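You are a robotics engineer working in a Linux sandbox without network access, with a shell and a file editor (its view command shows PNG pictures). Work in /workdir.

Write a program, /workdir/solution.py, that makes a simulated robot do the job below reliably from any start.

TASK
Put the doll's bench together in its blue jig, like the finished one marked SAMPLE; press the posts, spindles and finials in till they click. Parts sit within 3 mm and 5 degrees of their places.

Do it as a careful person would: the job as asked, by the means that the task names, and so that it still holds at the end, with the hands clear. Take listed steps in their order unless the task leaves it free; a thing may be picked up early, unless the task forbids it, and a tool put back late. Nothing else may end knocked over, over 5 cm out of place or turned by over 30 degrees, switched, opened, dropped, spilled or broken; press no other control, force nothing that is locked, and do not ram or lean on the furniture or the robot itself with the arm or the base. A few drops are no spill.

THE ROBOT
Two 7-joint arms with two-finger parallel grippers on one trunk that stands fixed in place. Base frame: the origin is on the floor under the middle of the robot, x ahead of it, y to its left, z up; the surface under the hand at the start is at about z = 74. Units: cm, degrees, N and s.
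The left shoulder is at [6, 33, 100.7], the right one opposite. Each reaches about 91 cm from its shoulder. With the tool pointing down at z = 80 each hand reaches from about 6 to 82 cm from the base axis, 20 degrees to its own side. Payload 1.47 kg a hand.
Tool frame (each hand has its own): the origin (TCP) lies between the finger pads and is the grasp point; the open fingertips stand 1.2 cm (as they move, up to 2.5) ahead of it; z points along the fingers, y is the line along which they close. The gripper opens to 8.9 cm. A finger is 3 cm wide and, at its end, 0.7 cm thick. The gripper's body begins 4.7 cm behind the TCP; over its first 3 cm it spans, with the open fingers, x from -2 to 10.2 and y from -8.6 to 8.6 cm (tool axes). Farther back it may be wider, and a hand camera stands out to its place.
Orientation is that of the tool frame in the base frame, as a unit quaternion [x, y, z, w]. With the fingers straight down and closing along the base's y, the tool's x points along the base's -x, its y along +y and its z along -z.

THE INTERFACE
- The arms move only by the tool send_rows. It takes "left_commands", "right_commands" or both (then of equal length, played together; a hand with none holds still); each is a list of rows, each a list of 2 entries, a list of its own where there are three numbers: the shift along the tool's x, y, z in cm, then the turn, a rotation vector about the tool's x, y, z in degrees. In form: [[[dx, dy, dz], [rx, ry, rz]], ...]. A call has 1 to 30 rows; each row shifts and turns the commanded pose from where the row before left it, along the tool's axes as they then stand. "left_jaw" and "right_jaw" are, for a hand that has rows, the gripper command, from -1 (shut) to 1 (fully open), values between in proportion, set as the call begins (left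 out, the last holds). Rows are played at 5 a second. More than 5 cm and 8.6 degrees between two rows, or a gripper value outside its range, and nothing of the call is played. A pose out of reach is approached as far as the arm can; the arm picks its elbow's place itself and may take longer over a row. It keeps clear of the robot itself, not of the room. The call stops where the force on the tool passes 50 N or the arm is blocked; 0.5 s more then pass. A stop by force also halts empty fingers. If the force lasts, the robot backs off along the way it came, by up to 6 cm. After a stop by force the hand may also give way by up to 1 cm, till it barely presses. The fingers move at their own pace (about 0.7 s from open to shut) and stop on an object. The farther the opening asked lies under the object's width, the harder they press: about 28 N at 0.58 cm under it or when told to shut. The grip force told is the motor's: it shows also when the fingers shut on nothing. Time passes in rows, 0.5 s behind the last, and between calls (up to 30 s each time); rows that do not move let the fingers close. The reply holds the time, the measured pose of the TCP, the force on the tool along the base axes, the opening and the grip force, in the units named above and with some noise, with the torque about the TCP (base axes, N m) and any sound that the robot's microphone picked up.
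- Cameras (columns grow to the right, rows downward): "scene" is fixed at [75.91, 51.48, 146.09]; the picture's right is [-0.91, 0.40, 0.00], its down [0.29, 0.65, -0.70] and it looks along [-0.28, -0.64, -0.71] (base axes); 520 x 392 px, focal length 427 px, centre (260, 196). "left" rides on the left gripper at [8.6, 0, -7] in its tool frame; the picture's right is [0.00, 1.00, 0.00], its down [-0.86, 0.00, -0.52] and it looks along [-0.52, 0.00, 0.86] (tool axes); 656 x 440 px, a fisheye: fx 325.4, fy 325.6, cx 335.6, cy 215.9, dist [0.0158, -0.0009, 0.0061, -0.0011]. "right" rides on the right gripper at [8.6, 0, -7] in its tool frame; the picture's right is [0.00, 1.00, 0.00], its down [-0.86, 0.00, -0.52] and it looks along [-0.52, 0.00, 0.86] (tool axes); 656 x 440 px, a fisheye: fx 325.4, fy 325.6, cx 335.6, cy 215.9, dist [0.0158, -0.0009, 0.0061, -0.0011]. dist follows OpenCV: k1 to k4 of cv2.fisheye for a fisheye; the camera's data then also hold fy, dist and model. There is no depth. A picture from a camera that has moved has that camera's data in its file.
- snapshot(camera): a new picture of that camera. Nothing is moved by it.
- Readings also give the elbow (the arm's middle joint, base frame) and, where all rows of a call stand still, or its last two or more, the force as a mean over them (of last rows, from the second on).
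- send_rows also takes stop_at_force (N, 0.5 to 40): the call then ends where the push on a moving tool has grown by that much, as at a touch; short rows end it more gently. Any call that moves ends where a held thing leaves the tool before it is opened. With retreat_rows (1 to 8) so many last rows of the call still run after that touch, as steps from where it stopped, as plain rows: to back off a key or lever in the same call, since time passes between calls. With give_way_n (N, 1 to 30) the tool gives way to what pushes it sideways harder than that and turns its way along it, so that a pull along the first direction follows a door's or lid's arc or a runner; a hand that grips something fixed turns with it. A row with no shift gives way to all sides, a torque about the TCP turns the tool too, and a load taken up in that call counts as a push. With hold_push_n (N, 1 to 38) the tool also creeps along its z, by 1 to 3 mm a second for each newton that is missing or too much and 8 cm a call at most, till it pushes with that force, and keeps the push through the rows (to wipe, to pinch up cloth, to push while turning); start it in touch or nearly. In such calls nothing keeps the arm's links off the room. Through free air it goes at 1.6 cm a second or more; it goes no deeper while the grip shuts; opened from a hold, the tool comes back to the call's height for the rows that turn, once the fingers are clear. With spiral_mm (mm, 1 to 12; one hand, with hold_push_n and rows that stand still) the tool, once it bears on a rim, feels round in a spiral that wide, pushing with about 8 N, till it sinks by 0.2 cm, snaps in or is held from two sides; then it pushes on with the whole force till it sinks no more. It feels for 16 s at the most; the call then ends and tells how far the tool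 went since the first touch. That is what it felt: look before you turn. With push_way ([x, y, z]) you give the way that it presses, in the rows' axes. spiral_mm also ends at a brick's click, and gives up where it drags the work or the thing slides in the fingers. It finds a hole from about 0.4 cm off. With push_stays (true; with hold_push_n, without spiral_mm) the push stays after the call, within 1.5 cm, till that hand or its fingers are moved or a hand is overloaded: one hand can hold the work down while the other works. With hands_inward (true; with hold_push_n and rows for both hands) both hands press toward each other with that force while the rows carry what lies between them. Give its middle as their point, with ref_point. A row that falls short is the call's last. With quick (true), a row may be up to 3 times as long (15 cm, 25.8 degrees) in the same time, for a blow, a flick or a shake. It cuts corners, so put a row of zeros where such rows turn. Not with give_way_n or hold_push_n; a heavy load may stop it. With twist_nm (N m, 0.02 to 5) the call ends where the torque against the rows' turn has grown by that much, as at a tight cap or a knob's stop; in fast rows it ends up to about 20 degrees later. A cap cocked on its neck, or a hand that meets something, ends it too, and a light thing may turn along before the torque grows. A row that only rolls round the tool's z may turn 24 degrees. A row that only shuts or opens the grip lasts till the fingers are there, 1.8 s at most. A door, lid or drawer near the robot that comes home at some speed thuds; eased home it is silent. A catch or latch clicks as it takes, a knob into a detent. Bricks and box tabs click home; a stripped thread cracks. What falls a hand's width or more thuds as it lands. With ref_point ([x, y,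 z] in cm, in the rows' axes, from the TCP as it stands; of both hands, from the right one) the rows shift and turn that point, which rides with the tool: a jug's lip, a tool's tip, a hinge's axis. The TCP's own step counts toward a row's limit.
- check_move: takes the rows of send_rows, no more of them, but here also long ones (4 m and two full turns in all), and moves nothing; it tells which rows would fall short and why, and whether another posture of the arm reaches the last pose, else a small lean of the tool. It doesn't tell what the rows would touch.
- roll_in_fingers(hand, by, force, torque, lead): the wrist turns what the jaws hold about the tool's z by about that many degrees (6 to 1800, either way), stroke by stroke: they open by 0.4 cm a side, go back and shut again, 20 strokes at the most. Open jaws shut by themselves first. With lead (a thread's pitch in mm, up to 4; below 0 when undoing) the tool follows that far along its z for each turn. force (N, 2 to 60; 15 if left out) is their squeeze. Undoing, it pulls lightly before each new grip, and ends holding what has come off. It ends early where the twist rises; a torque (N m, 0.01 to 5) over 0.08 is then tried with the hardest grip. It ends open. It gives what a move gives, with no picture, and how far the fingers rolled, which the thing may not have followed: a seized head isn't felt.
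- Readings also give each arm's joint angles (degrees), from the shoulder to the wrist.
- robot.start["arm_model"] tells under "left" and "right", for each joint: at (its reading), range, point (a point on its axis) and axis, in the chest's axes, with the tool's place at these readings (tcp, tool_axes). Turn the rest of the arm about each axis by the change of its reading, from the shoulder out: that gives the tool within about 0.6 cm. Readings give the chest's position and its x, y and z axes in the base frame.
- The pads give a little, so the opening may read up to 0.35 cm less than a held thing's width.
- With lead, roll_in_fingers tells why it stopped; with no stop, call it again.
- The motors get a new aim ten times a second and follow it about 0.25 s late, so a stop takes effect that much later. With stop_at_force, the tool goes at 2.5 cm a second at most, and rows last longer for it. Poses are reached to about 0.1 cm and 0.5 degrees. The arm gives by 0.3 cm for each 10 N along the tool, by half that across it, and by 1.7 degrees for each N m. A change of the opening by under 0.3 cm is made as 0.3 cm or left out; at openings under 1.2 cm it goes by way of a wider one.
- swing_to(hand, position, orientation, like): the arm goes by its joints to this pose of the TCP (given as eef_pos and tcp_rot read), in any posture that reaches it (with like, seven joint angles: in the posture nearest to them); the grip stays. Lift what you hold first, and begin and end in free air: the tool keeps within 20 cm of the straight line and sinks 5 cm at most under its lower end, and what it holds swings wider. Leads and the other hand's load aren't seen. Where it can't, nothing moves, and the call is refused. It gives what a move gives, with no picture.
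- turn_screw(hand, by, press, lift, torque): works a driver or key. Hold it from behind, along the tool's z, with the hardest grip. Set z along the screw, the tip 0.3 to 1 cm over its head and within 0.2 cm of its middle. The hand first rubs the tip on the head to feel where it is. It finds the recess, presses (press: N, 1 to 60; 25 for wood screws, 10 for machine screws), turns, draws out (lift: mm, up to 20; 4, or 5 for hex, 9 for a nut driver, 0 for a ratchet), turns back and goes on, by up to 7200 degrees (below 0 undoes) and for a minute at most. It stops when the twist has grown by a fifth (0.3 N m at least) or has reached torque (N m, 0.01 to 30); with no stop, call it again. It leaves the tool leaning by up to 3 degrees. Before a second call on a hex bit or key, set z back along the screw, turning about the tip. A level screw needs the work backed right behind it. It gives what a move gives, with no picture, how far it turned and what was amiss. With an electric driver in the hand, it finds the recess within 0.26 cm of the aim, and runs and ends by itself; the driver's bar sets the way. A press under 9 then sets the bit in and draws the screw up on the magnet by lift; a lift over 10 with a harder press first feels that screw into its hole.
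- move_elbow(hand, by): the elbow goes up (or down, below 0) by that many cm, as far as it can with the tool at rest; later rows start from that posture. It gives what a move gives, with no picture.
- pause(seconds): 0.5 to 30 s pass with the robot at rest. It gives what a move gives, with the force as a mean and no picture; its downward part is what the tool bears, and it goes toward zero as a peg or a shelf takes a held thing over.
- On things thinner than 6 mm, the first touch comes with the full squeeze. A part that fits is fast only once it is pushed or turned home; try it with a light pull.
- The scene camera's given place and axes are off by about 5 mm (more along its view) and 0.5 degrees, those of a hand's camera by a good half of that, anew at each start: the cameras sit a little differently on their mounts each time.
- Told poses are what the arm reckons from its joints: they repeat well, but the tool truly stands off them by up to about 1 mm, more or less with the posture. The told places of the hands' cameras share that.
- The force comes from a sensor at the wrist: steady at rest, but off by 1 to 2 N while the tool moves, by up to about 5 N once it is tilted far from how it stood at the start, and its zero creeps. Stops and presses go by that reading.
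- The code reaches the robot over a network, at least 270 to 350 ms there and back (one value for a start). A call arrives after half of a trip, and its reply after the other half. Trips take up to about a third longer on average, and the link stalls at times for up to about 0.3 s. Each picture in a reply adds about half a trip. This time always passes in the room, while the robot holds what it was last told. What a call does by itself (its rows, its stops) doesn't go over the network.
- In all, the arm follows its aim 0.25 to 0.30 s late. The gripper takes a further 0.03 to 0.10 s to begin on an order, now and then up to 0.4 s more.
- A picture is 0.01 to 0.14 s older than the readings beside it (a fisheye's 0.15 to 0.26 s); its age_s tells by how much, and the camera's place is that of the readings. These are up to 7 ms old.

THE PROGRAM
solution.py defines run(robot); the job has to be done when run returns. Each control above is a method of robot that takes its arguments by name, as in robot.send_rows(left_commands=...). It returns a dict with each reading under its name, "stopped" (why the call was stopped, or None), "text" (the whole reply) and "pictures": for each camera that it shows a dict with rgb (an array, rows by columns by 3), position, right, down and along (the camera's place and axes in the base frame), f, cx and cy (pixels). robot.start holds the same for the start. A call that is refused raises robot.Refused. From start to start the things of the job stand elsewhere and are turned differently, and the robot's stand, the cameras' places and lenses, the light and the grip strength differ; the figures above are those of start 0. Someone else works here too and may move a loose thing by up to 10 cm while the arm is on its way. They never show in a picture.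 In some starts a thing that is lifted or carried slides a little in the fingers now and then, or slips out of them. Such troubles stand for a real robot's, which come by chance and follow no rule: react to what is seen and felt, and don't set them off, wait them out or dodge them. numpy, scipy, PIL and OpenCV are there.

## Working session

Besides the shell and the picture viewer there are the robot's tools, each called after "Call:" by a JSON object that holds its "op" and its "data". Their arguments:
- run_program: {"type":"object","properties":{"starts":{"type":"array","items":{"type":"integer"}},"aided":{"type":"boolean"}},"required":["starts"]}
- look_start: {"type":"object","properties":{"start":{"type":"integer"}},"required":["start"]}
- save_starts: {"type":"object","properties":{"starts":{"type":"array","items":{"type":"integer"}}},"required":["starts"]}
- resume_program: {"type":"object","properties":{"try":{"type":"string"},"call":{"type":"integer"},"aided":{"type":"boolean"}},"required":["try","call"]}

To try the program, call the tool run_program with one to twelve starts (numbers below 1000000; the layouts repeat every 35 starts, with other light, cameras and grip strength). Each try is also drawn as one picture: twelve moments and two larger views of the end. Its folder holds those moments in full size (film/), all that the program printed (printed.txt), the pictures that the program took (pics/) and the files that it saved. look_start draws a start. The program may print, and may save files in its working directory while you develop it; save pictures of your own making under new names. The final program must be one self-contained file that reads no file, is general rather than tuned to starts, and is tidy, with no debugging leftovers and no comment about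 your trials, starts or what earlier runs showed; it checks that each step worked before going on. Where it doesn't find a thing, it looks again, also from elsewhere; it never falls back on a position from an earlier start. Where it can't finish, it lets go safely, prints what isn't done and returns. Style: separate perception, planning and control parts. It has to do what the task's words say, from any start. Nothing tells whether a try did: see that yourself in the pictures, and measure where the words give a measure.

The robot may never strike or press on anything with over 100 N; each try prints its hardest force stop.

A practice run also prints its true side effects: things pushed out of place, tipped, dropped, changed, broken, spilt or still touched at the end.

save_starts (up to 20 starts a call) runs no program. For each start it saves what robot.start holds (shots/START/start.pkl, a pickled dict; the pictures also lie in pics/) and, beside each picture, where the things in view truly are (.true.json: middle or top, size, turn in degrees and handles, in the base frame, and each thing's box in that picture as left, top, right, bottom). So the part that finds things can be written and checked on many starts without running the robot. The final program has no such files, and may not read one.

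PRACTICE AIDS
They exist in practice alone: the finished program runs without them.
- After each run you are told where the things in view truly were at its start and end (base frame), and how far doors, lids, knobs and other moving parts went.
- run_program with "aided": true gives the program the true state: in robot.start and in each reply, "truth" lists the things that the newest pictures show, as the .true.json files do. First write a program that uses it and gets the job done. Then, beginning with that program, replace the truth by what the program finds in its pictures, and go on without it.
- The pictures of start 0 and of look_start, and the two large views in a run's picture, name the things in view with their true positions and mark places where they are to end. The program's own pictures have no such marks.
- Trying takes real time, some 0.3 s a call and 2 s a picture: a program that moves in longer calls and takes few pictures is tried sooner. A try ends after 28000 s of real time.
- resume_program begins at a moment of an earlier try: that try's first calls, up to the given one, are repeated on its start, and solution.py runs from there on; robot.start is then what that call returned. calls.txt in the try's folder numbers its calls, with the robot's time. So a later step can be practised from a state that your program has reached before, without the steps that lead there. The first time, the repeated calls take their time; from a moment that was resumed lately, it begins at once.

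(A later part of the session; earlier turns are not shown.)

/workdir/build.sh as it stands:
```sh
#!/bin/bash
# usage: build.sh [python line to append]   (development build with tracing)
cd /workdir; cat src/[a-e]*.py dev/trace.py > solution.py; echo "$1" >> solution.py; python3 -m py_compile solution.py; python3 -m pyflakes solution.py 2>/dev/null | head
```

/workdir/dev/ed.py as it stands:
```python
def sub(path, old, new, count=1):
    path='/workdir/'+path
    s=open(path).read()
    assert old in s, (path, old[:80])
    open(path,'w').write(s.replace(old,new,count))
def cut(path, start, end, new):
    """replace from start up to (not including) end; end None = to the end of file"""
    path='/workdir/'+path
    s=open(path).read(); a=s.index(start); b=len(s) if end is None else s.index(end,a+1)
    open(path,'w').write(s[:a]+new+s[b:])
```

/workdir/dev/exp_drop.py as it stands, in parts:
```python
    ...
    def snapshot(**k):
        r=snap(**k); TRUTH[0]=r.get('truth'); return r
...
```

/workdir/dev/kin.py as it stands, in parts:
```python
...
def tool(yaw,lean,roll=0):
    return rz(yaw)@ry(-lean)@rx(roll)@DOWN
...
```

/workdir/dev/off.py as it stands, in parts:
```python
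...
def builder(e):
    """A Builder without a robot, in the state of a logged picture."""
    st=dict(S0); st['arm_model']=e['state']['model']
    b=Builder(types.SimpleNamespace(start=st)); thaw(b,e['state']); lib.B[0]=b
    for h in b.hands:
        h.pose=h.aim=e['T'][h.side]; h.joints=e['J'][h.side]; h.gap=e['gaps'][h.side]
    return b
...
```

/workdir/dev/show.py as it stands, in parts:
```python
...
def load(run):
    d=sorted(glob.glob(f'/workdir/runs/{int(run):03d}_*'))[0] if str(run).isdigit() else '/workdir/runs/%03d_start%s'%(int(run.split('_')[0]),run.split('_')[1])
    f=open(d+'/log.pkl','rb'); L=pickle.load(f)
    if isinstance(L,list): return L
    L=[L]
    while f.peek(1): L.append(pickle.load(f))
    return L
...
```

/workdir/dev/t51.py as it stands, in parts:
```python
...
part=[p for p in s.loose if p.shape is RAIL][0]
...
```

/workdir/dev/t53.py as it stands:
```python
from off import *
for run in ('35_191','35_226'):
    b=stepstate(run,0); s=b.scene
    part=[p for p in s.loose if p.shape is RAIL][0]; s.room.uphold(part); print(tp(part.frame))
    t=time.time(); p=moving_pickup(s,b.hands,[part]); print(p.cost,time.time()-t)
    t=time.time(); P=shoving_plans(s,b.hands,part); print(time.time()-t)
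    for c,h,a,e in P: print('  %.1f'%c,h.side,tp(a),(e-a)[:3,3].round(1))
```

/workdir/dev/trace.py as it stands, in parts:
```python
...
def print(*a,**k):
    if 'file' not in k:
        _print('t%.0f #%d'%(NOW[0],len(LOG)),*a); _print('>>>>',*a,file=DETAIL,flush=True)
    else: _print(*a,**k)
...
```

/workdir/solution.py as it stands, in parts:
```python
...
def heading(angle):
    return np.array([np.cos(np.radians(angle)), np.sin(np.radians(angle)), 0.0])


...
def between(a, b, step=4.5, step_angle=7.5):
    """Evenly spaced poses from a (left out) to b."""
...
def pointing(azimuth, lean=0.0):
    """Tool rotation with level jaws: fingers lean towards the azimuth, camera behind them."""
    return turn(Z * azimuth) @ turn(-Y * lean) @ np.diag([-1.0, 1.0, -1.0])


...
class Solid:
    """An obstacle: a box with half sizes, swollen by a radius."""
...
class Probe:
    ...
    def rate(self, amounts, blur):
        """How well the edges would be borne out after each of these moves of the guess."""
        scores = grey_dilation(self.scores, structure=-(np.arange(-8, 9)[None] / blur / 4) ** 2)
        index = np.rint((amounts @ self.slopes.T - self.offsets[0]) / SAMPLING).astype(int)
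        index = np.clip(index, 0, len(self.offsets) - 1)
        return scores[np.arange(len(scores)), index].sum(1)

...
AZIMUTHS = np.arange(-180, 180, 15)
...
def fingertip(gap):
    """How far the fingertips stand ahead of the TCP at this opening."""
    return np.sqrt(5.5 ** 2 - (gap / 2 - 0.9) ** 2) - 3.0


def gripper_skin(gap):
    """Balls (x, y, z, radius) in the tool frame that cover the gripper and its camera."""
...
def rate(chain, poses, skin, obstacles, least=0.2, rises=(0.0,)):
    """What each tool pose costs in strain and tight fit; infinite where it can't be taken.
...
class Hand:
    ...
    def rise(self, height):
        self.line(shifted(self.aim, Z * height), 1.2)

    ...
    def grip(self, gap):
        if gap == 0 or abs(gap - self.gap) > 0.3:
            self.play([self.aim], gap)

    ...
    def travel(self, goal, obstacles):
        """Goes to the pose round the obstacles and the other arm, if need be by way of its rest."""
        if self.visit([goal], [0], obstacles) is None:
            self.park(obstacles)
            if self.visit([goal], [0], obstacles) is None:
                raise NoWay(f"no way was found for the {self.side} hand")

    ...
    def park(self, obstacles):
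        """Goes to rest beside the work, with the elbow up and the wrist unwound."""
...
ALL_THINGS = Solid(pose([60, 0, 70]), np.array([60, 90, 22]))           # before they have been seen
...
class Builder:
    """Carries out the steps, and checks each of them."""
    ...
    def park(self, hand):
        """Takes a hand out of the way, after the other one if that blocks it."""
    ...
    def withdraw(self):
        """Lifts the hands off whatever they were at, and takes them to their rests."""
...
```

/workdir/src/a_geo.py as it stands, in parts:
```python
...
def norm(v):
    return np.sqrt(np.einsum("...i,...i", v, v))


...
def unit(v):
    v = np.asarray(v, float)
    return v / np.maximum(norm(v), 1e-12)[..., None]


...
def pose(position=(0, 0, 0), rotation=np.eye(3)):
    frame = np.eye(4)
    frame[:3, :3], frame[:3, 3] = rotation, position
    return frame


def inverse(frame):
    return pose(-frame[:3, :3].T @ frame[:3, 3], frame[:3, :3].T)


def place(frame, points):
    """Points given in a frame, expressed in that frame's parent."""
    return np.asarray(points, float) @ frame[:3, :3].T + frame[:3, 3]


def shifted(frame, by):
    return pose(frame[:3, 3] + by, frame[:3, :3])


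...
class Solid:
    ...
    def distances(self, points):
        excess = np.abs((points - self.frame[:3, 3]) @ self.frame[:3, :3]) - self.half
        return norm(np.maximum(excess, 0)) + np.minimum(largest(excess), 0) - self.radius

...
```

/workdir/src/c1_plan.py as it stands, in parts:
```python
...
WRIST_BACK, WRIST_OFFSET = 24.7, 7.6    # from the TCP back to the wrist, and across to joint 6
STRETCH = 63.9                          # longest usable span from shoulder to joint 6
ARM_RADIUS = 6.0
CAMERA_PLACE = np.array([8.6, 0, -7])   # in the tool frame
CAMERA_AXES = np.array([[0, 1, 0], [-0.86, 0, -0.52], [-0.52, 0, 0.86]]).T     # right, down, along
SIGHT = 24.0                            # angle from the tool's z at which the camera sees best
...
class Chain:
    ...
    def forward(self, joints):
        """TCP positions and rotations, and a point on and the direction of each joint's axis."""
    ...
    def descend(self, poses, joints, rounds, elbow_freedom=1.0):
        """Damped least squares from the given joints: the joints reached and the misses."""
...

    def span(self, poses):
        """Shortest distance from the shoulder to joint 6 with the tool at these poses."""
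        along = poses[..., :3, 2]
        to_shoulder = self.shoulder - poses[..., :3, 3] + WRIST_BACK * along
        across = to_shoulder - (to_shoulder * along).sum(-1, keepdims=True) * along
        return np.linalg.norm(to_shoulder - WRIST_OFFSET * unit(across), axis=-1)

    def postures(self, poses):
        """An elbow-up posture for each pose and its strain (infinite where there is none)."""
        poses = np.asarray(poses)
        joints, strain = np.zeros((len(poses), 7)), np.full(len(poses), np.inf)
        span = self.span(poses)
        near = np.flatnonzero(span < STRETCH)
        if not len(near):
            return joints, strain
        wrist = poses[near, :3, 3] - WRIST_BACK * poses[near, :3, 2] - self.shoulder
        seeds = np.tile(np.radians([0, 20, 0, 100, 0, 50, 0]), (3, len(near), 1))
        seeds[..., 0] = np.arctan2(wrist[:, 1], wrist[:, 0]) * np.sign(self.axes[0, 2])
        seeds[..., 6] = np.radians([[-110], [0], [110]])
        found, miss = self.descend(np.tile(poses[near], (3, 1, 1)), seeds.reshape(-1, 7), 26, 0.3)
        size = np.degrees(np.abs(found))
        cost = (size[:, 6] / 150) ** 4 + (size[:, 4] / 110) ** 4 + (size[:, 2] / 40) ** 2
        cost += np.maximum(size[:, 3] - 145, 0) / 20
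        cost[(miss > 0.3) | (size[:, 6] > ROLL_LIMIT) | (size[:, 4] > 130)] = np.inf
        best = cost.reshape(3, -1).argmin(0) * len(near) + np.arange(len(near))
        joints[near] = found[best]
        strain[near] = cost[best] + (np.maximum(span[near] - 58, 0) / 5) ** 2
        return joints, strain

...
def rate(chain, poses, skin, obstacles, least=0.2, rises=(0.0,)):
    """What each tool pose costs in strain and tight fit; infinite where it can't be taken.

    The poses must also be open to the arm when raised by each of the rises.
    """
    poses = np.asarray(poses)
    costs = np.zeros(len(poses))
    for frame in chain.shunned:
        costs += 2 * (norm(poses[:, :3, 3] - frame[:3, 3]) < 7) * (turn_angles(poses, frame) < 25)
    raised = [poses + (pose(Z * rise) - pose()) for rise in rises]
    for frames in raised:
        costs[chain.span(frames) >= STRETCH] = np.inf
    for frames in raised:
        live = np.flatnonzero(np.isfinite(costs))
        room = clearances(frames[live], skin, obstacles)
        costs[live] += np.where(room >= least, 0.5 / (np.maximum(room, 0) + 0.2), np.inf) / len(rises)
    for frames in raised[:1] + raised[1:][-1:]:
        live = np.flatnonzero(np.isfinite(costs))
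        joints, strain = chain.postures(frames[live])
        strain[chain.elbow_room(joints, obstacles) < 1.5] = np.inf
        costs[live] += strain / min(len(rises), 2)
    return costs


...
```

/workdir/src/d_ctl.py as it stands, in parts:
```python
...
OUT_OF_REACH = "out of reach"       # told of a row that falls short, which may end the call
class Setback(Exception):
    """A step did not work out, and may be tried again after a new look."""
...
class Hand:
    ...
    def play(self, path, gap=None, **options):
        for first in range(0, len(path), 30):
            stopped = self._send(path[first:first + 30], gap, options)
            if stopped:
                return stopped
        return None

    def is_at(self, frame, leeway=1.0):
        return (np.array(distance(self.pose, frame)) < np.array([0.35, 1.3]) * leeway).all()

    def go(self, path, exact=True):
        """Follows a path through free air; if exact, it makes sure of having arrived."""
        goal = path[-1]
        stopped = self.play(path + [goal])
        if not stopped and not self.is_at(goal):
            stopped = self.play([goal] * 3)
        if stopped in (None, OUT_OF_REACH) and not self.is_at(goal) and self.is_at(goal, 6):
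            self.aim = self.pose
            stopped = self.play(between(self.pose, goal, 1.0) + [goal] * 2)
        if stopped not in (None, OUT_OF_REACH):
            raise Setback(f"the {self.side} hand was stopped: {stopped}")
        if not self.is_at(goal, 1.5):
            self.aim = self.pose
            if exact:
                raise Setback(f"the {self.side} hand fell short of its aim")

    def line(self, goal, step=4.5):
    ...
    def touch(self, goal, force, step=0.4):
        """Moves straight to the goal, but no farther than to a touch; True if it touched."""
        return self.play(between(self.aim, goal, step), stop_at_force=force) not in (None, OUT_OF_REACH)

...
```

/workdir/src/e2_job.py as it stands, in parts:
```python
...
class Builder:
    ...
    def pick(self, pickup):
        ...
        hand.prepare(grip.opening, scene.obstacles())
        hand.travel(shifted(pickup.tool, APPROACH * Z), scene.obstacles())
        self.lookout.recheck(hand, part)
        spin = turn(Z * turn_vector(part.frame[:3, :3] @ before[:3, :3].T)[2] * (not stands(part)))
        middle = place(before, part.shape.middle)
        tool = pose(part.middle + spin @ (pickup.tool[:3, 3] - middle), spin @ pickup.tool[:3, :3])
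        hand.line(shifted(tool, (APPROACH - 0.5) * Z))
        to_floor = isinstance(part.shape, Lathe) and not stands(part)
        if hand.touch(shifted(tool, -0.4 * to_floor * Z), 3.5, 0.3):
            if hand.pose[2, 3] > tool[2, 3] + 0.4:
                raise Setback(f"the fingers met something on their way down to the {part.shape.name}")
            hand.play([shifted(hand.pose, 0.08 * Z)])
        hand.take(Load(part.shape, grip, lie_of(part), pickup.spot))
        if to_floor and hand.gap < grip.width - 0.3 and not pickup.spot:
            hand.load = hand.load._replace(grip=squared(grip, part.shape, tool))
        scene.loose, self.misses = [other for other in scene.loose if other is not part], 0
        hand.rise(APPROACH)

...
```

```bash
cd /workdir && for s in 191 121 51; do echo == $s; awk '/^PICK.*crest/{p=1} /^(SURVEY|STEP|>>>>)/{if(p)print substr($0,1,100);p=0} p||/^(SHOVE|HAND|PUT)|refit follow/{print}' runs/038_start$s/detail.txt | grep -v picture | cut -c1-170 | grep -v "^      l " ; done
```

```text
== 191
SHOVE crest rail [84.1 -7.6 74.8] left cost 21.4 lean 52 [85.1  5.9 77. ] [ 0.6 -3.1  0. ]
PICK t280 ('crest rail', 'right', array([84. , -9.3, 74.8]), 'cost 11.1 lean 52', None)
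      r t282.6 n2 p[ 80.6  -15.58  82.37] e[ 0.24 -0.07  0.04] a[-0.1 -0.1  0.1] F[ 0.2  0.3 -0.1] g8.88   
      r t288.8 n23 p[76.86 -7.35 87.8 ] e[ 0.23 -0.03  0.07] a[-0.2 -0.3 -0. ] F[ 0.3 -0.1  0.1] g8.88   
      r t296.4 n30 p[77.95 -5.8  82.42] e[ 0.22 -0.12  0.09] a[-0.  -0.4 -0.1] F[ 0.2 -0.1  0.1] g8.88   
  refit study moved [-0.02 -0.01  0.02] turn 0.7 sup 0.93 n443
PICK t296 ('crest rail', 'right', array([83.9, -9.3, 74.8]), 'cost 11.1 lean 52', None)
      r t299.1 n1 p[77.97 -5.77 82.39] e[ 0.24 -0.09  0.06] a[-0.2 -0.4 -0. ] F[ 0.  -0.3  0.2] g3.51 [-0.2134831460674158]  
      r t305.2 n26 p[83.85 -6.57 81.09] e[ 0.22 -0.06  0.06] a[-0.2 -0.3 -0.2] F[ 0.6  0.4 -0.2] g3.51   
  refit recheck moved [-0.03 -0.02  0.  ] turn 0.0 sup 0.98 n47
      r t307.1 n2 p[83.89 -6.59 80.64] e[ 0.29 -0.06  0.11] a[-0.3 -0.2 -0.2] F[0.3 0.5 0. ] g3.51   
      r t310.0 n10 p[84.25 -6.78 78.81] e[ 0.65 -0.25  1.28] a[-0.2 -1.1 -0.4] F[-0.2  0.3  0.3] g3.51 [3.5]  
      r t311.5 n1 p[84.24 -6.8  78.81] e[ 0.64 -0.27  1.28] a[-0.  -1.  -0.2] F[ 0.3  0.5 -0.2] g0.00 [-1.0]  
      r t312.8 n1 p[84.24 -6.79 78.84] e[ 0.64 -0.26  1.31] a[-0.1 -1.1 -0.4] F[0.4 0.4 1.4] g3.48 [-0.2134831460674158]  
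>>>> Setback: the fingers did not shut on the crest rail as they should
PICK t372 ('crest rail', 'right', array([84.2, -9.3, 74.7]), 'cost 13.2 lean 43', None)
      r t379.6 n20 p[77.08 -9.36 82.16] e[ 0.05 -0.04 -0.08] a[0.1 0.1 0.1] F[0.2 0.1 0. ] g8.83   
      r t386.2 n25 p[ 78.89 -14.73  87.61] e[ 0.03 -0.04 -0.04] a[-0.1 -0.1 -0. ] F[ 0.3  0.3 -0.1] g8.83   
      r t393.7 n30 p[ 80.7  -15.6   82.15] e[ 0.07 -0.05 -0.09] a[-0.1  0.1  0.1] F[ 0.3  0.5 -0.3] g8.83   
  refit study moved [-0.04 -0.01  0.1 ] turn 1.3 sup 0.88 n456
PICK t394 ('crest rail', 'right', array([84.2, -9.3, 74.8]), 'cost 13.2 lean 43', None)
      r t396.4 n1 p[ 80.69 -15.58  82.18] e[ 0.06 -0.03 -0.06] a[-0.1  0.1 -0. ] F[ 0.1  0.5 -0.3] g3.43 [-0.2134831460674158]  
      r t398.4 n5 p[83.77 -7.28 81.03] e[ 0.04  0.05 -0.11] a[ 0.  -0.1  0.1] F[ 0.3  0.7 -0.3] g3.43   
  refit recheck moved [-0.06 -0.02 -0.  ] turn 0.1 sup 0.97 n60
      r t400.2 n2 p[83.7  -7.35 80.6 ] e[ 0.03  0.   -0.03] a[ 0.1 -0.1  0.1] F[ 0.4  0.7 -0.2] g3.43   
      r t403.1 n10 p[83.75 -7.36 77.62] e[ 0.08 -0.01 -0.01] a[ 0.1 -0.1  0.1] F[ 0.4  0.7 -0.1] g3.43 [3.5]  
      r t404.5 n1 p[83.8  -7.34 77.91] e[0.13 0.01 0.28] a[ 0.2 -0.2 -0. ] F[0.4 1.1 3. ] g2.67 [-1.0]  
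      r t406.1 n4 p[83.69 -7.39 81.03] e[ 0.02 -0.04 -0.1 ] a[ 0.1 -0.1  0.1] F[ 0.3  0.5 -1. ] g2.67   
STEP 3 t406.1
HANDOVER 0.8 [ 50.   0. 104.] yaw 0.0 tilt 30.0
  refit follow moved [ 0.14 -0.08  0.09] turn 1.0 sup 0.64 n76
PUT [ 42.   -24.    75.31] yaw -90.0 tilt 0.0 2.6
PUT [41.15  3.15 74.82] yaw -135.0 tilt 90.0 5.0
== 121
SHOVE crest rail [84.1 -7.6 74.8] left cost 21.2 lean 52 [85.1  5.8 77. ] [ 0.5 -3.1  0. ]
PICK t246 ('crest rail', 'right', array([84. , -9.4, 74.9]), 'cost 10.7 lean 43', None)
      r t258.1 n20 p[76.78 -9.38 82.35] e[ 0.01 -0.   -0.05] a[-0.2  0.1  0.2] F[-0.4  0.6 -0.2] g8.88   
      r t264.6 n25 p[ 78.67 -14.73  87.79] e[ 0.07  0.01 -0.01] a[ 0.1 -0.1 -0.1] F[-0.6  0.3  0.1] g8.88   
      r t272.2 n30 p[ 80.4  -15.62  82.45] e[ 0.04 -0.01  0.05] a[-0.1 -0.2  0.2] F[-0.7  0.5  0.2] g8.88   
  refit study moved [ 0.01  0.   -0.04] turn 180.0 sup 0.86 n468
PICK t272 ('crest rail', 'right', array([84. , -9.4, 74.9]), 'cost 11.1 lean 52', None)
      r t274.8 n1 p[ 80.38 -15.6   82.43] e[0.02 0.01 0.03] a[ 0.  -0.2  0.2] F[-0.8  0.5  0.2] g3.48 [-0.2134831460674158]  
      r t277.2 n7 p[83.7  -6.52 81.  ] e[ 0.03  0.08 -0.04] a[0.  0.1 0.2] F[-1.1  0.6  0.3] g3.48   
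  refit recheck moved [-0.03 -0.01 -0.  ] turn 0.0 sup 0.98 n50
      r t279.0 n2 p[83.63 -6.61 80.56] e[-0.01 -0.    0.02] a[-0.   0.1  0.1] F[-0.9  0.6  0.3] g3.48   
      r t281.9 n10 p[83.94 -6.71 78.25] e[ 0.3  -0.1   0.71] a[ 0.1 -0.5 -0.1] F[-1.1  0.6  0.4] g3.48 [3.5]  
      r t283.3 n1 p[83.97 -6.71 78.31] e[ 0.33 -0.1   0.77] a[ 0.2 -0.6 -0.4] F[-0.9  0.6  0.3] g0.00 [-1.0]  
      r t285.0 n1 p[83.65 -6.64 77.62] e[ 0.01 -0.03  0.08] a[-0.1 -0.2  0. ] F[-0.9  0.6  0.4] g3.48 [-0.2134831460674158]  
>>>> Setback: the fingers did not shut on the crest rail as they should
PICK t341 ('crest rail', 'right', array([84.5, -9.4, 74.8]), 'cost 11.6 lean 35', None)
      r t357.2 n20 p[77.32 -9.42 82.17] e[ 0.01 -0.05 -0.08] a[0.  0.1 0. ] F[-0.6  0.4  0. ] g8.88   
      r t363.7 n25 p[ 79.15 -14.76  87.62] e[ 0.01 -0.03 -0.04] a[ 0.2 -0.1 -0.1] F[-0.4  0.4  0.1] g8.88   
      r t371.3 n30 p[ 80.96 -15.64  82.29] e[ 0.05 -0.04  0.04] a[ 0.2 -0.2  0.1] F[-0.8  0.2  0.3] g8.88   
  refit study moved [-0.05 -0.01  0.07] turn 0.3 sup 0.88 n468
PICK t371 ('crest rail', 'right', array([84.5, -9.4, 74.8]), 'cost 11.5 lean 35', None)
      r t373.9 n1 p[ 80.94 -15.63  82.24] e[ 0.03 -0.03 -0.01] a[ 0.2 -0.1  0.2] F[-0.7  0.3  0.3] g3.48 [-0.2134831460674158]  
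      r t379.8 n25 p[83.86 -8.19 81.07] e[-0.02 -0.03 -0.06] a[-0.3 -0.   0.1] F[-0.9  0.3  0.2] g3.48   
  refit recheck moved [-0.02  0.02  0.01] turn 0.0 sup 0.97 n67
      r t381.6 n2 p[83.88 -8.18 80.59] e[ 0.02 -0.04 -0.05] a[-0.2 -0.1  0.1] F[-0.7  0.3  0.1] g3.48   
      r t384.4 n10 p[83.94 -8.16 77.63] e[ 0.08 -0.02 -0.01] a[-0.2 -0.1  0.1] F[-0.8  0.3  0.6] g3.48 [3.5]  
      r t385.7 n1 p[84.   -8.13 77.92] e[0.14 0.01 0.28] a[-0.1 -0.2  0.1] F[-1.   0.5  3.1] g2.68 [-1.0]  
      r t387.5 n4 p[83.9  -8.18 81.04] e[ 0.04 -0.04 -0.1 ] a[-0.3 -0.   0.1] F[-0.7  0.3 -0.3] g2.68   
STEP 3 t387.5
HANDOVER 0.7 [ 50.   0. 104.] yaw 120.0 tilt 30.0
  refit follow moved [0.06 0.01 0.06] turn 1.3 sup 0.71 n127
PUT [38.   0.  75.3] yaw 90.0 tilt 0.0 2.3
PUT [ 41.15 -33.15  74.81] yaw 135.0 tilt 90.0 4.9
== 51
SHOVE crest rail [84.  -7.6 74.8] left cost 21.2 lean 52 [84.9  5.9 77. ] [ 0.6 -3.   0. ]
PICK t257 ('crest rail', 'right', array([83.9, -9.5, 74.7]), 'cost 10.7 lean 43', None)
      r t265.4 n20 p[76.9  -9.41 82.26] e[0.21 0.04 0.06] a[-0.  -0.2  0.1] F[ 2.4 -2.3  0.2] g8.87   
      r t271.8 n25 p[ 78.78 -14.84  87.71] e[ 0.26 -0.02  0.11] a[-0.1 -0.  -0.2] F[ 0.9 -1.5  0.2] g8.87   
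      r t279.4 n30 p[ 80.52 -15.63  82.31] e[0.23 0.06 0.11] a[-0.  -0.1 -0.1] F[ 0.9 -2.   0.2] g8.87   
  refit study moved [-0.03  0.02  0.08] turn 179.7 sup 0.85 n468
PICK t279 ('crest rail', 'right', array([83.9, -9.4, 74.8]), 'cost 10.7 lean 43', None)
      r t282.4 n1 p[ 80.5  -15.65  82.33] e[0.21 0.04 0.13] a[-0.  -0.1 -0.1] F[ 0.9 -1.9  0.2] g3.51 [-0.2134831460674158]  
      r t284.4 n6 p[83.78 -6.04 81.2 ] e[0.18 0.07 0.13] a[-0.   0.1  0.1] F[ 1.1 -1.9  0.6] g3.51   
  refit recheck moved [ 0.02 -0.04 -0.  ] turn 0.1 sup 1.00 n43
      r t286.1 n2 p[83.8  -6.1  80.68] e[0.18 0.05 0.12] a[ 0.   0.1 -0.2] F[ 1.  -2.   0.5] g3.51   
      r t289.0 n10 p[83.89 -6.01 77.75] e[0.27 0.14 0.19] a[ 0.   0.1 -0.2] F[ 1.  -1.8  0.5] g3.51 [3.5]  
      r t290.4 n1 p[84.   -6.08 78.12] e[0.38 0.07 0.56] a[ 0.2 -0.4 -0.3] F[-0.3 -2.3  4.6] g0.00 [-1.0]  
      r t292.2 n1 p[84.   -6.09 78.13] e[0.38 0.06 0.57] a[ 0.2 -0.4 -0.3] F[ 1.2 -2.   0.3] g3.48 [-0.2134831460674158]  
>>>> Setback: the fingers did not shut on the crest rail as they should
PICK t348 ('crest rail', 'right', array([85.3, -9.6, 74.9]), 'cost 13.7 lean 47', None)
      r t358.2 n14 p[ 80.28 -14.72  82.4 ] e[0.02 0.01 0.01] a[-0.  -0.2 -0.3] F[ 1.1 -2.3  0.3] g8.87   
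      r t364.4 n24 p[78.05 -7.64 87.84] e[0.03 0.04 0.05] a[-0.1  0.   0. ] F[ 1.4 -1.5  0.4] g8.87   
      r t371.9 n30 p[79.17 -6.1  82.46] e[ 0.05 -0.05  0.07] a[ 0.  0. -0.] F[ 1.8 -1.7  0.2] g8.87   
  refit study moved [-0.05 -0.02 -0.17] turn 179.6 sup 0.94 n450
PICK t372 ('crest rail', 'right', array([85.3, -9.7, 74.7]), 'cost 13.7 lean 47', None)
      r t374.2 n1 p[79.16 -6.13 82.44] e[ 0.04 -0.08  0.05] a[0.1 0.1 0. ] F[ 1.9 -1.8  0.3] g3.48 [-0.2134831460674158]  
      r t380.1 n25 p[ 84.45 -10.6   80.88] e[ 0.05 -0.12 -0.  ] a[-0.  -0.1 -0.5] F[ 0.8 -2.2  0.2] g3.48   
  refit recheck moved [-0.05  0.06  0.  ] turn 0.1 sup 0.97 n58
      r t381.8 n2 p[ 84.42 -10.49  80.4 ] e[ 0.07 -0.07  0.01] a[-0.1 -0.1  0.1] F[ 0.9 -2.1  0.2] g3.48   
      r t384.6 n10 p[ 84.37 -10.41  77.42] e[0.02 0.01 0.03] a[-0.1 -0.1  0.1] F[ 0.8 -2.   0. ] g3.48 [3.5]  
      r t385.9 n1 p[ 84.43 -10.45  77.72] e[ 0.08 -0.03  0.33] a[ 0.1 -0.1 -0. ] F[ 0.7 -1.8  3.1] g2.68 [-1.0]  
      r t387.5 n4 p[ 84.37 -10.47  81.01] e[ 0.02 -0.05  0.12] a[-0.1 -0.1  0.1] F[ 1.  -1.9 -0.2] g2.68   
STEP 3 t387.5
HANDOVER 2.8 [ 60.   0. 104.] yaw 90.0 tilt 41.4
  refit follow moved [ 0.2   0.09 -0.04] turn 0.9 sup 0.55 n66
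PUT [38.    0.   75.24] yaw -90.0 tilt 0.0 2.3
PUT [ 41.15 -33.15  74.75] yaw 135.0 tilt 90.0 4.9
```

```bash
cd /workdir/dev && ls ../runs/038_start191/film ../runs/038_start121/film; cat > t54.py <<'E'
from off import *
for run,zc in (('38_191',78.81),('38_121',78.25),('38_51',77.6)):
    L=load(run)
    for n,e in enumerate([e for e in L if e['tag']=='recheck'][:2]):
        b=builder(e); h=b.hands[1]; T=h.pose.copy(); T[2,3]=zc if n==0 else 77.6
        (j,),_=h.chain.descend(T[None],h.joints[None],10)
        _,_,P,A=h.chain.forward(j[None]); P,A=P[0],A[0]
        F=pose(P[5],np.column_stack([np.cross(A[5],A[4]),A[5],A[4]]))
        print(run,n,np.degrees(j).round(0),'j6',P[5].round(1),'axis6',A[5].round(2),'axis5',A[4].round(2),'elbow',P[3].round(1),'P4',P[4].round(1),'plan',np.degrees(h.chain.postures([T])[0][0]).round(0))
        for y in (-15.5,-19.9,-24.3,-28.7): q=place(inverse(F),[68,y,84.05]); print('    ',y,q.round(1),norm(q).round(1))
E
OMP_NUM_THREADS=1 python3 t54.py
```

```text
../runs/038_start121/film:
00_0s.png
01_25s.png
02_42s.png
03_69s.png
04_97s.png
05_132s.png
06_158s.png
07_203s.png
08_258s.png
09_323s.png
10_384s.png
11_463s.png

../runs/038_start191/film:
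00_0s.png
01_23s.png
02_43s.png
03_81s.png
04_109s.png
05_145s.png
06_182s.png
07_227s.png
08_280s.png
09_348s.png
10_411s.png
11_497s.png
38_191 0 [-11.  92.  70.  42. -30.  38. -85.] j6 [ 68.5 -23.3  91.1] axis6 [-0.19  0.69  0.7 ] axis5 [ 0.84  0.49 -0.25] elbow [ 35.6 -33.6  98. ] P4 [ 68.5 -23.3  91.1] plan [  10.   77.    4.   40.   57.   45. -115.]
     -15.5 [9.2 0.5 5.1] 10.5
     -19.9 [ 6.8 -2.5  3. ] 7.9
     -24.3 [ 4.4 -5.5  0.9] 7.2
     -28.7 [ 2.1 -8.6 -1.3] 8.9
38_191 1 [ -8.  85.  56.  45. -27.  36. -77.] j6 [ 68.2 -21.7  92.2] axis6 [-0.26  0.81  0.53] axis5 [ 0.81  0.48 -0.33] elbow [ 35.8 -32.8 100.1] P4 [ 68.2 -21.7  92.2] plan [  12.   75.    3.   43.   46.   40. -104.]
     -15.5 [8.6 0.8 5.6] 10.3
     -19.9 [ 7.1 -2.8  3.5] 8.4
     -24.3 [ 5.6 -6.3  1.4] 8.6
     -28.7 [ 4.1 -9.9 -0.7] 10.7
38_121 0 [ -9.  88.  60.  43. -15.  36. -91.] j6 [ 68.4 -22.8  91.1] axis6 [-0.09  0.67  0.74] axis5 [ 0.83  0.47 -0.32] elbow [ 35.7 -33.1  99. ] P4 [ 68.4 -22.8  91.1] plan [  10.   77.    4.   39.   58.   45. -115.]
     -15.5 [ 8.6 -0.3  5.4] 10.2
     -19.9 [ 6.1 -3.2  3.3] 7.7
     -24.3 [ 3.6 -6.2  1.3] 7.2
     -28.7 [ 1.  -9.1 -0.8] 9.2
38_121 1 [ 9. 73. 13. 46. 14. 34. 99.] j6 [ 67.5 -17.8  95.1] axis6 [-0.09  0.9   0.42] axis5 [ 0.83  0.3  -0.47] elbow [ 35.  -27.3 104.4] P4 [ 67.5 -17.8  95.1] plan [15. 73. -1. 45. 32. 37. 92.]
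     -15.5 [ 9.1 -2.5  6.3] 11.3
     -19.9 [ 7.7 -6.5  5. ] 11.2
     -24.3 [  6.4 -10.5   3.7] 12.8
     -28.7 [  5.  -14.5   2.4] 15.5
38_51 0 [ -4.  84.  49.  41. -17.  36. -81.] j6 [ 68.3 -20.3  92.6] axis6 [-0.2   0.81  0.56] axis5 [ 0.82  0.45 -0.35] elbow [ 35.7 -30.9 100.2] P4 [ 68.3 -20.3  92.6] plan [0. 0. 0. 0. 0. 0. 0.]
     -15.5 [ 8.4 -0.8  4.9] 9.8
     -19.9 [ 6.7 -4.4  2.9] 8.5
     -24.3 [ 5.  -7.9  0.9] 9.4
     -28.7 [  3.3 -11.5  -1. ] 12.0
38_51 1 [ -9.  82.  47.  46.  -5.  34. -87.] j6 [ 68.4 -24.6  92.2] axis6 [-0.05  0.74  0.67] axis5 [ 0.83  0.4  -0.39] elbow [ 35.8 -33.8 101.2] P4 [ 68.4 -24.6  92.2] plan [   8.   75.    4.   43.   52.   42. -107.]
     -15.5 [10.3  1.4  6.5] 12.2
     -19.9 [ 7.9 -1.9  4.8] 9.4
     -24.3 [ 5.6 -5.1  3. ] 8.1
     -28.7 [ 3.2 -8.4  1.2] 9.1
```

View /workdir/runs/038_start121/film.png

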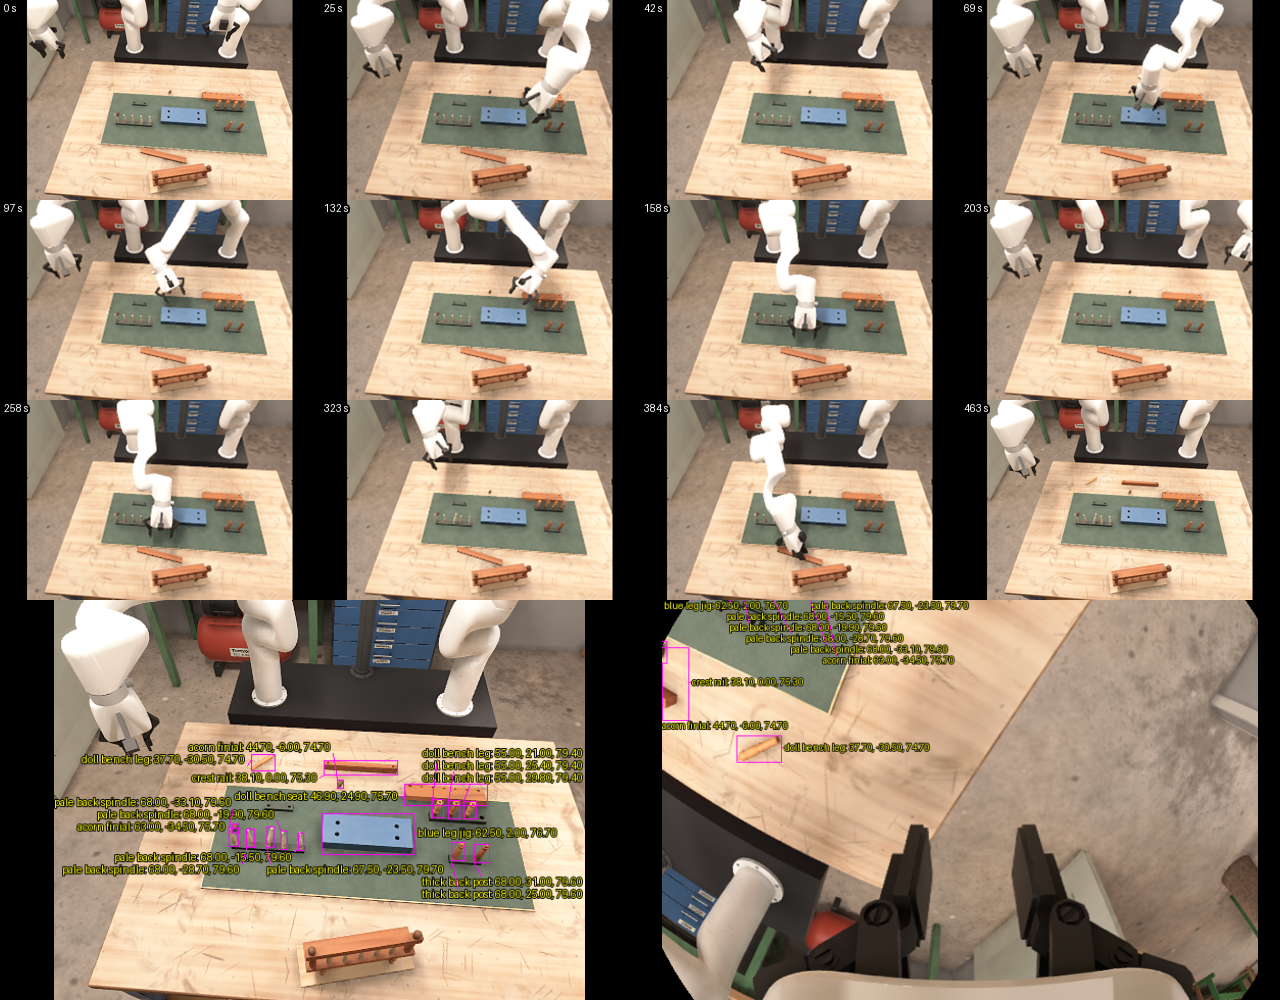

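```bash
cd /workdir && python3 - <<'E'
import re,glob,numpy as np
tot=[];pairs=[]
for f in sorted(glob.glob('runs/03[0458]_*/detail.txt')+glob.glob('runs/029_*/detail.txt')):
    last={}
    for l in open(f):
        m=re.match(r'\s+([lr]) t([\d.]+) n(\d+) p\[(.*?)\] e\[(.*?)\] a\[(.*?)\] F\[(.*?)\] g([\d.]+) (.*)',l)
        if not m: continue
        e=np.array(m[5].split(),float); rest=m[9].strip()
        if rest or int(m[3])>=30: last.pop(m[1],None) if 'stop' in rest or len(rest)>25 else None; continue
        tot.append(np.linalg.norm(e))
        if m[1] in last: pairs.append((last[m[1]],e))
        last[m[1]]=e
tot=np.array(tot); print(len(tot),np.percentile(tot,[25,50,75,90,95,99]).round(2))
A=np.array([p[0] for p in pairs]);B=np.array([p[1] for p in pairs]); n=np.linalg.norm(A,axis=1)
for lo,hi in ((0,.08),(.08,.12),(.12,.15),(.15,.18),(.18,.22),(.22,.28),(.28,.4)):
    k=(n>=lo)&(n<hi); print(lo,hi,k.sum(),'next err kept %.3f  rezeroed %.3f  half %.3f'%(np.median(np.linalg.norm(B[k],axis=1)),np.median(np.linalg.norm(B[k]-A[k],axis=1)),np.median(np.linalg.norm(B[k]-A[k]/2,axis=1))))
E
grep -n "^      r" runs/038_start51/detail.txt | sed -n 18,42p | cut -c1-200
```

```text
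7728 [0.09 0.15 0.23 0.4  0.7  1.31]
0 0.08 1275 next err kept 0.089  rezeroed 0.084  half 0.082
0.08 0.12 1422 next err kept 0.110  rezeroed 0.087  half 0.086
0.12 0.15 905 next err kept 0.134  rezeroed 0.083  half 0.090
0.15 0.18 763 next err kept 0.159  rezeroed 0.095  half 0.108
0.18 0.22 739 next err kept 0.185  rezeroed 0.088  half 0.111
0.22 0.28 679 next err kept 0.217  rezeroed 0.100  half 0.127
0.28 0.4 475 next err kept 0.281  rezeroed 0.106  half 0.174
62:      r t167.3 n20 p[76.97 -7.67 82.29] e[ 0.1  -0.1   0.03] a[-0.1  0.1 -0. ] F[ 2.4 -2.1  0.3] g8.87   
64:      r t173.7 n25 p[ 78.77 -13.04  87.74] e[ 0.07 -0.1   0.07] a[-0.2 -0.1 -0.3] F[ 1.2 -1.2  0.2] g8.87   
66:      r t181.3 n30 p[ 80.55 -13.9   82.35] e[ 0.08 -0.1   0.09] a[ 0.3  0.2 -0.1] F[ 1.  -1.4  0.3] g8.87   
70:      r t188.6 n19 p[ 56.02 -55.09 100.88] e[ 0.02 -0.09  0.16] a[-0.1 -0.1 -0.2] F[ 0.4 -0.3  0.3] g8.87   
94:      r t236.9 n7 p[ 41.54 -42.78  96.96] e[ 0.01  0.03 -0.15] a[ 0.1 -0.4 -0.2] F[ 0.8 -1.5  0.2] g8.87   
96:      r t239.5 n6 p[ 42.69 -25.57  97.02] e[ 0.12  0.04 -0.09] a[ 0.  -0.2 -0. ] F[ 0.7 -1.4  0. ] g8.87   
98:      r t242.1 n6 p[42.65 -8.54 97.08] e[ 0.08  0.07 -0.03] a[ 0.2 -0.3 -0.1] F[ 0.7 -1.3  0. ] g8.87   
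100:      r t245.1 n8 p[68.75 -8.64 97.05] e[ 0.18 -0.03 -0.06] a[ 0.2 -0.3 -0.1] F[ 0.7 -1.6 -0.1] g8.87   
102:      r t248.7 n11 p[ 81.04 -11.99 100.57] e[0.14 0.01 0.1 ] a[ 0.1 -0.1 -0.1] F[ 1.2 -2.1  0.2] g8.87   
104:      r t251.2 n6 p[ 66.3  -22.59  97.12] e[ 0.06 -0.02  0.01] a[ 0.3 -0.1 -0.1] F[ 1.2 -1.7  0.1] g8.87   
106:      r t254.0 n6 p[ 66.34 -40.59  97.12] e[ 0.1  -0.02  0.01] a[ 0.2 -0.1 -0.3] F[ 1.2 -1.6  0.2] g8.87   
108:      r t256.9 n7 p[ 56.04 -55.01 100.58] e[ 0.04 -0.01 -0.14] a[ 0.2 -0.2 -0.5] F[ 0.3 -0.5  0.1] g8.87   
113:      r t265.4 n20 p[76.9  -9.41 82.26] e[0.21 0.04 0.06] a[-0.  -0.2  0.1] F[ 2.4 -2.3  0.2] g8.87   
115:      r t271.8 n25 p[ 78.78 -14.84  87.71] e[ 0.26 -0.02  0.11] a[-0.1 -0.  -0.2] F[ 0.9 -1.5  0.2] g8.87   
117:      r t279.4 n30 p[ 80.52 -15.63  82.31] e[0.23 0.06 0.11] a[-0.  -0.1 -0.1] F[ 0.9 -2.   0.2] g8.87   
121:      r t282.4 n1 p[ 80.5  -15.65  82.33] e[0.21 0.04 0.13] a[-0.  -0.1 -0.1] F[ 0.9 -1.9  0.2] g3.51 [-0.2134831460674158]  
122:      r t284.4 n6 p[83.78 -6.04 81.2 ] e[0.18 0.07 0.13] a[-0.   0.1  0.1] F[ 1.1 -1.9  0.6] g3.51   
125:      r t286.1 n2 p[83.8  -6.1  80.68] e[0.18 0.05 0.12] a[ 0.   0.1 -0.2] F[ 1.  -2.   0.5] g3.51   
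126:      r t289.0 n10 p[83.89 -6.01 77.75] e[0.27 0.14 0.19] a[ 0.   0.1 -0.2] F[ 1.  -1.8  0.5] g3.51 [3.5]  
127:      r t290.4 n1 p[84.   -6.08 78.12] e[0.38 0.07 0.56] a[ 0.2 -0.4 -0.3] F[-0.3 -2.3  4.6] g0.00 [-1.0]  
128:      r t292.2 n1 p[84.   -6.09 78.13] e[0.38 0.06 0.57] a[ 0.2 -0.4 -0.3] F[ 1.2 -2.   0.3] g3.48 [-0.2134831460674158]  
130:      r t294.7 n8 p[83.74 -6.04 81.18] e[-0.16  0.08 -0.45] a[0. 0. 0.] F[ 0.9 -1.8  0.2] g3.48 [12]  
131:      r t298.9 n16 p[ 56.18 -55.01 100.48] e[ 0.18 -0.01 -0.24] a[-0.2  0.2  0.4] F[ 0.3 -0.6  0.1] g3.48   
147:      r t323.2 n1 p[ 56.22 -55.02 100.47] e[ 0.22 -0.02 -0.25] a[-0.2  0.2  0.5] F[ 0.  -0.1  0. ] g8.87 [1.0]  
148:      r t325.1 n5 p[ 44.11 -48.63  96.92] e[ 0.17 -0.14 -0.19] a[-0.1  0.1  0.1] F[ 0.8 -1.4  0. ] g8.87   
```

```bash
cd /workdir && python3 - <<'E'
import re,glob,numpy as np
pairs=[]
for f in sorted(glob.glob('runs/03[0458]_*/detail.txt')+glob.glob('runs/029_*/detail.txt')):
    last={}
    for l in open(f):
        m=re.match(r'\s+([lr]) t([\d.]+) n(\d+) p\[(.*?)\] e\[(.*?)\] a\[(.*?)\] F\[(.*?)\] g([\d.]+) (.*)',l)
        if not m: continue
        e=np.array((m[5]+' '+m[6]).split(),float); rest=m[9].strip()
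        if rest.startswith('[3.5]') and len(rest)<8 and m[1] in last and len(last[m[1]])>1: pairs.append((last[m[1]][-2],last[m[1]][-1],e))
        if rest: last.pop(m[1],None); continue
        last.setdefault(m[1],[]).append(e)
P=np.array(pairs); print(len(P))
q=lambda v:np.percentile(np.linalg.norm(v,axis=1),[50,90,99]).round(2)
for nm,sl in (('xy',slice(0,2)),('z',slice(2,3)),('angle',slice(3,6))):
    print(nm,'kept',q(P[:,2,sl]),'rezero at travel',q(P[:,2,sl]-P[:,0,sl]),'rezero at line',q(P[:,2,sl]-P[:,1,sl]))
E
grep -n "def TRACE" -A8 dev/trace.py | cut -c1-260
```

```text
284
xy kept [0.13 0.24 0.34] rezero at travel [0.05 0.11 0.33] rezero at line [0.04 0.09 0.16]
z kept [0.06 0.14 0.3 ] rezero at travel [0.03 0.09 0.17] rezero at line [0.03 0.08 0.15]
angle kept [0.3  0.51 0.73] rezero at travel [0.1  0.22 0.62] rezero at line [0.   0.17 0.5 ]
8:def TRACE(h,reply,path,options):
9-    NOW[0]=reply['time']; e=h.pose[:3,3]-path[-1][:3,3]; a=turn_vector(h.pose[:3,:3]@path[-1][:3,:3].T)
10-    D('      %s t%.1f n%d p%s e%s a%s F%s g%.2f'%(h.side[0],reply['time'],len(path),h.pose[:3,3].round(2),e.round(2),a.round(1),h.force.round(1),h.gap),[v for k,v in options.items() if k!='push_way'] or '',(reply['stopped'] or '').replace('the force on the 
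11-def KEEP(h,picture,view):
12-    pic=dict(picture); 
13-    LOG.append(dict(tag=TAG[0],cam=h.side,pic=pic,T={x.side:x.pose for x in (h,h.other)},J={x.side:x.joints for x in (h,h.other)},gap=h.gap,gaps={x.side:x.gap for x in (h,h.other)},mount=h.camera.mount.copy(),tint=h.camera.mat_tint.copy(),state=freeze()))
14-    LOG[-1]['truth']=TRUTH[0]
15-    with open('log.pkl','ab') as f: pickle.dump(LOG[-1],f)
16-    LOG[-1]=None
```

```bash
cd /workdir/dev && python3 - <<'E'
from ed import *
sub('src/d_ctl.py','''        if stopped not in (None, OUT_OF_REACH):
            raise Setback(f"the {self.side} hand was stopped: {stopped}")
        if not self.is_at(goal, 1.5):
            self.aim = self.pose
            if exact:
                raise Setback(f"the {self.side} hand fell short of its aim")
''','''        self.aim = self.pose        # so that small errors don't add up
        if stopped not in (None, OUT_OF_REACH):
            raise Setback(f"the {self.side} hand was stopped: {stopped}")
        if exact and not self.is_at(goal, 1.5):
            raise Setback(f"the {self.side} hand fell short of its aim")
''')
cut('src/c1_plan.py','    def span(self, poses):','    def postures(','''    def wrists(self, poses):
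        """Where joint 6 comes nearest to the shoulder with the tool at these poses."""
        along = poses[..., :3, 2]
        back = poses[..., :3, 3] - WRIST_BACK * along
        across = self.shoulder - back - ((self.shoulder - back) * along).sum(-1, keepdims=True) * along
        return back + WRIST_OFFSET * unit(across)

    def span(self, poses):
        return norm(self.wrists(poses) - self.shoulder)

''')
sub('src/c1_plan.py','ARM_RADIUS = 6.0\n','ARM_RADIUS = 6.0\nWRIST_ROOM = 8.8                        # kept free round joint 6, wherever the arm puts its elbow\n')
sub('src/c1_plan.py','''    for frames in raised:
        costs[chain.span(frames) >= STRETCH] = np.inf
''','''    for frames in raised:
        costs[chain.span(frames) >= STRETCH] = np.inf
    live = np.flatnonzero(np.isfinite(costs))
    wrists = chain.wrists(raised[0][live])
    for solid in obstacles:
        costs[live[solid.distances(wrists) < WRIST_ROOM]] = np.inf
''')
sub('src/e2_job.py','''        if hand.touch(shifted(tool, -0.4 * to_floor * Z), 3.5, 0.3):
            if hand.pose[2, 3] > tool[2, 3] + 0.4:
                raise Setback(f"the fingers met something on their way down to the {part.shape.name}")
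            hand.play([shifted(hand.pose, 0.08 * Z)])
''','''        touched = hand.touch(shifted(tool, -0.4 * to_floor * Z), 3.5, 0.3)
        if hand.pose[2, 3] > tool[2, 3] + 0.4:
            raise Setback(f"the hand met something on its way down to the {part.shape.name}")
        if touched:
            hand.play([shifted(hand.pose, 0.08 * Z)])
''')
E
sed -i 's/^G,I=fine.*/G,I=fine(at(84.1,-7.6,80)); C=carrying_grips(at(84.1,-7.6,80),True)/' t51.py; sed -i 's/for x,y,yaw in .*/for x,y,yaw in ((84.1,-7.6,80),(83.9,-9.4,80),(83.8,-11.1,80),(83.7,-12.5,80),(84.5,-9.4,80),(85.3,-9.6,80),(84.1,-16.6,80),(84.8,-16.6,80),(84.1,-25,80),(84.1,-33,80)):/' t51.py; OMP_NUM_THREADS=1 python3 t51.py | sed 's/np.float64//g';  OMP_NUM_THREADS=1 python3 t53.py
```

```text
(84.1, -7.6, 80) ['left n0 best inf  coarse n0', 'right n0 best inf  coarse n0']
(83.9, -9.4, 80) ['left n0 best inf  coarse n0', 'right n0 best inf  coarse n0']
(83.8, -11.1, 80) ['left n0 best inf  coarse n0', 'right n0 best inf  coarse n0']
(83.7, -12.5, 80) ['left n0 best inf  coarse n0', 'right n0 best inf  coarse n0']
(84.5, -9.4, 80) ['left n0 best inf  coarse n0', 'right n1 best 6.9 ((1.4), 40, -18, (0.29)) coarse n1']
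(85.3, -9.6, 80) ['left n0 best inf  coarse n0', 'right n20 best 5.7 ((-4.1), 30, -15, (0.49)) coarse n20']
(84.1, -16.6, 80) ['left n0 best inf  coarse n0', 'right n13 best 5.7 ((2.7), 30, -15, (0.49)) coarse n13']
(84.8, -16.6, 80) ['left n0 best inf  coarse n0', 'right n26 best 5.5 ((-1.4), 30, -15, (0.49)) coarse n26']
(84.1, -25, 80) ['left n0 best inf  coarse n0', 'right n41 best 5.3 ((2.7), 20, -15, (0.49)) coarse n41']
(84.1, -33, 80) ['left n0 best inf  coarse n0', 'right n71 best 4.4 ((-9.5), 0, -15, (0.49)) coarse n71']
[84.2 -7.5 74.8] z[-0.99  0.17  0.  ] x[0.17 0.99 0.  ]
inf 0.32903265953063965
1.2167749404907227
  21.9 left [84.9  6.5 76.8] z[ 0.66 -0.14 -0.74] x[ 0.01 -0.98  0.2 ] [ 0.6 -3.1  0. ]
  28.2 right [ 82.  -20.7  77.2] z[ 0.52  0.17 -0.84] x[ 0.85 -0.15  0.5 ] [0.5 3.1 0. ]
[84.2 -7.6 74.8] z[-0.98  0.17 -0.  ] x[ 0.17  0.98 -0.  ]
inf 0.3321712017059326
0.9970545768737793
  22.3 left [85.   6.5 76.8] z[ 0.66 -0.15 -0.74] x[ 0.   -0.98  0.2 ] [ 0.5 -3.1  0. ]
  28.5 right [ 81.9 -20.7  77.1] z[ 0.52  0.17 -0.84] x[ 0.85 -0.15  0.5 ] [0.5 3.1 0. ]
```

```bash
cd /workdir && ./build.sh && tail -22 solution.py && cat >> solution.py <<'E'

def run(robot):
    b=Builder(robot); B[0]=b; left,right=b.hands; obs=[ALL_THINGS]
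    b.withdraw()
    def rail():
        r=robot.snapshot(camera='scene'); t=[t for t in r['truth'] if t['name']=='crest rail']
        print(t and (t[0]['centre'],t[0]['yaw'],t[0]['tilt'])); return t[0]
    for way,stroke,push in ((-80,9,5),(-90,9,8),(180,4,5)):
        t=rail(); a=heading(t['yaw']); a*=-np.sign(a[1]); point=np.array(t['centre'])+a*(9 if way!=180 else 0)+Z*0.8
        options=list(product(range(-45,46,15),AZIMUTHS))
        poses=np.array([pose(point,pointing(az,lean))@pose([-1.55*np.sign(lean),0,-fingertip(0)]) for lean,az in options])
        low=[Solid(pose([68,-24,79]),np.array([1,10,5.]))]
        c=rate(right.chain,poses,gripper_skin(0),low,0.2,(0,3))+rate(right.chain,poses+pose(heading(way)*stroke)-pose(),gripper_skin(0),low,0.2,(0,3))+[(l/30)**2 for l,_ in options]
        k=c.argmin(); print(options[k],c[k]); right.grip(0)
        right.travel(shifted(poses[k],3*Z),low+[Solid(pose([95,0,80]),np.array([5,13,17.]))])
        right.touch(shifted(poses[k],-0.6*Z),3,0.2)
        right.play([right.aim]*3+between(right.aim,shifted(right.aim,heading(way)*stroke),0.5),hold_push_n=push,push_way=(-right.aim[2,:3]).tolist())
        right.aim=right.pose; right.rise(3); right.park(low)
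    rail()
E
```

```text
        if RESUME:
            st=pickle.load(open(RESUME[0]+'/steps.pkl','rb'))[RESUME[1]]; robot.start['arm_model']=st['model']
        b=B[0]=Builder(robot); steps=[]; step=b.step
        def logged():
            steps.append(freeze()); D('STEP',len(steps)-1,'t%.1f'%NOW[0]); pickle.dump(steps,open('steps.pkl','wb')); return step()
        b.step=logged
        if RESUME:
            thaw(b,st)
            try:
                for _ in range(RESUME[2]):
                    if not b.step(): break
                if RESUME[2]<50: return
            except Setback as e:
                print('Setback:',e)
                if RESUME[2]<50: return
                b.work()
        else: b.work()
        b.finish()
    except Exception: traceback.print_exc(file=sys.stdout)
    finally:
        import resource; print('real %.0f cpu %.0f MB %.0f'%(_time.time()-t0,_time.process_time()-c0,resource.getrusage(0).ru_maxrss/1024))
```

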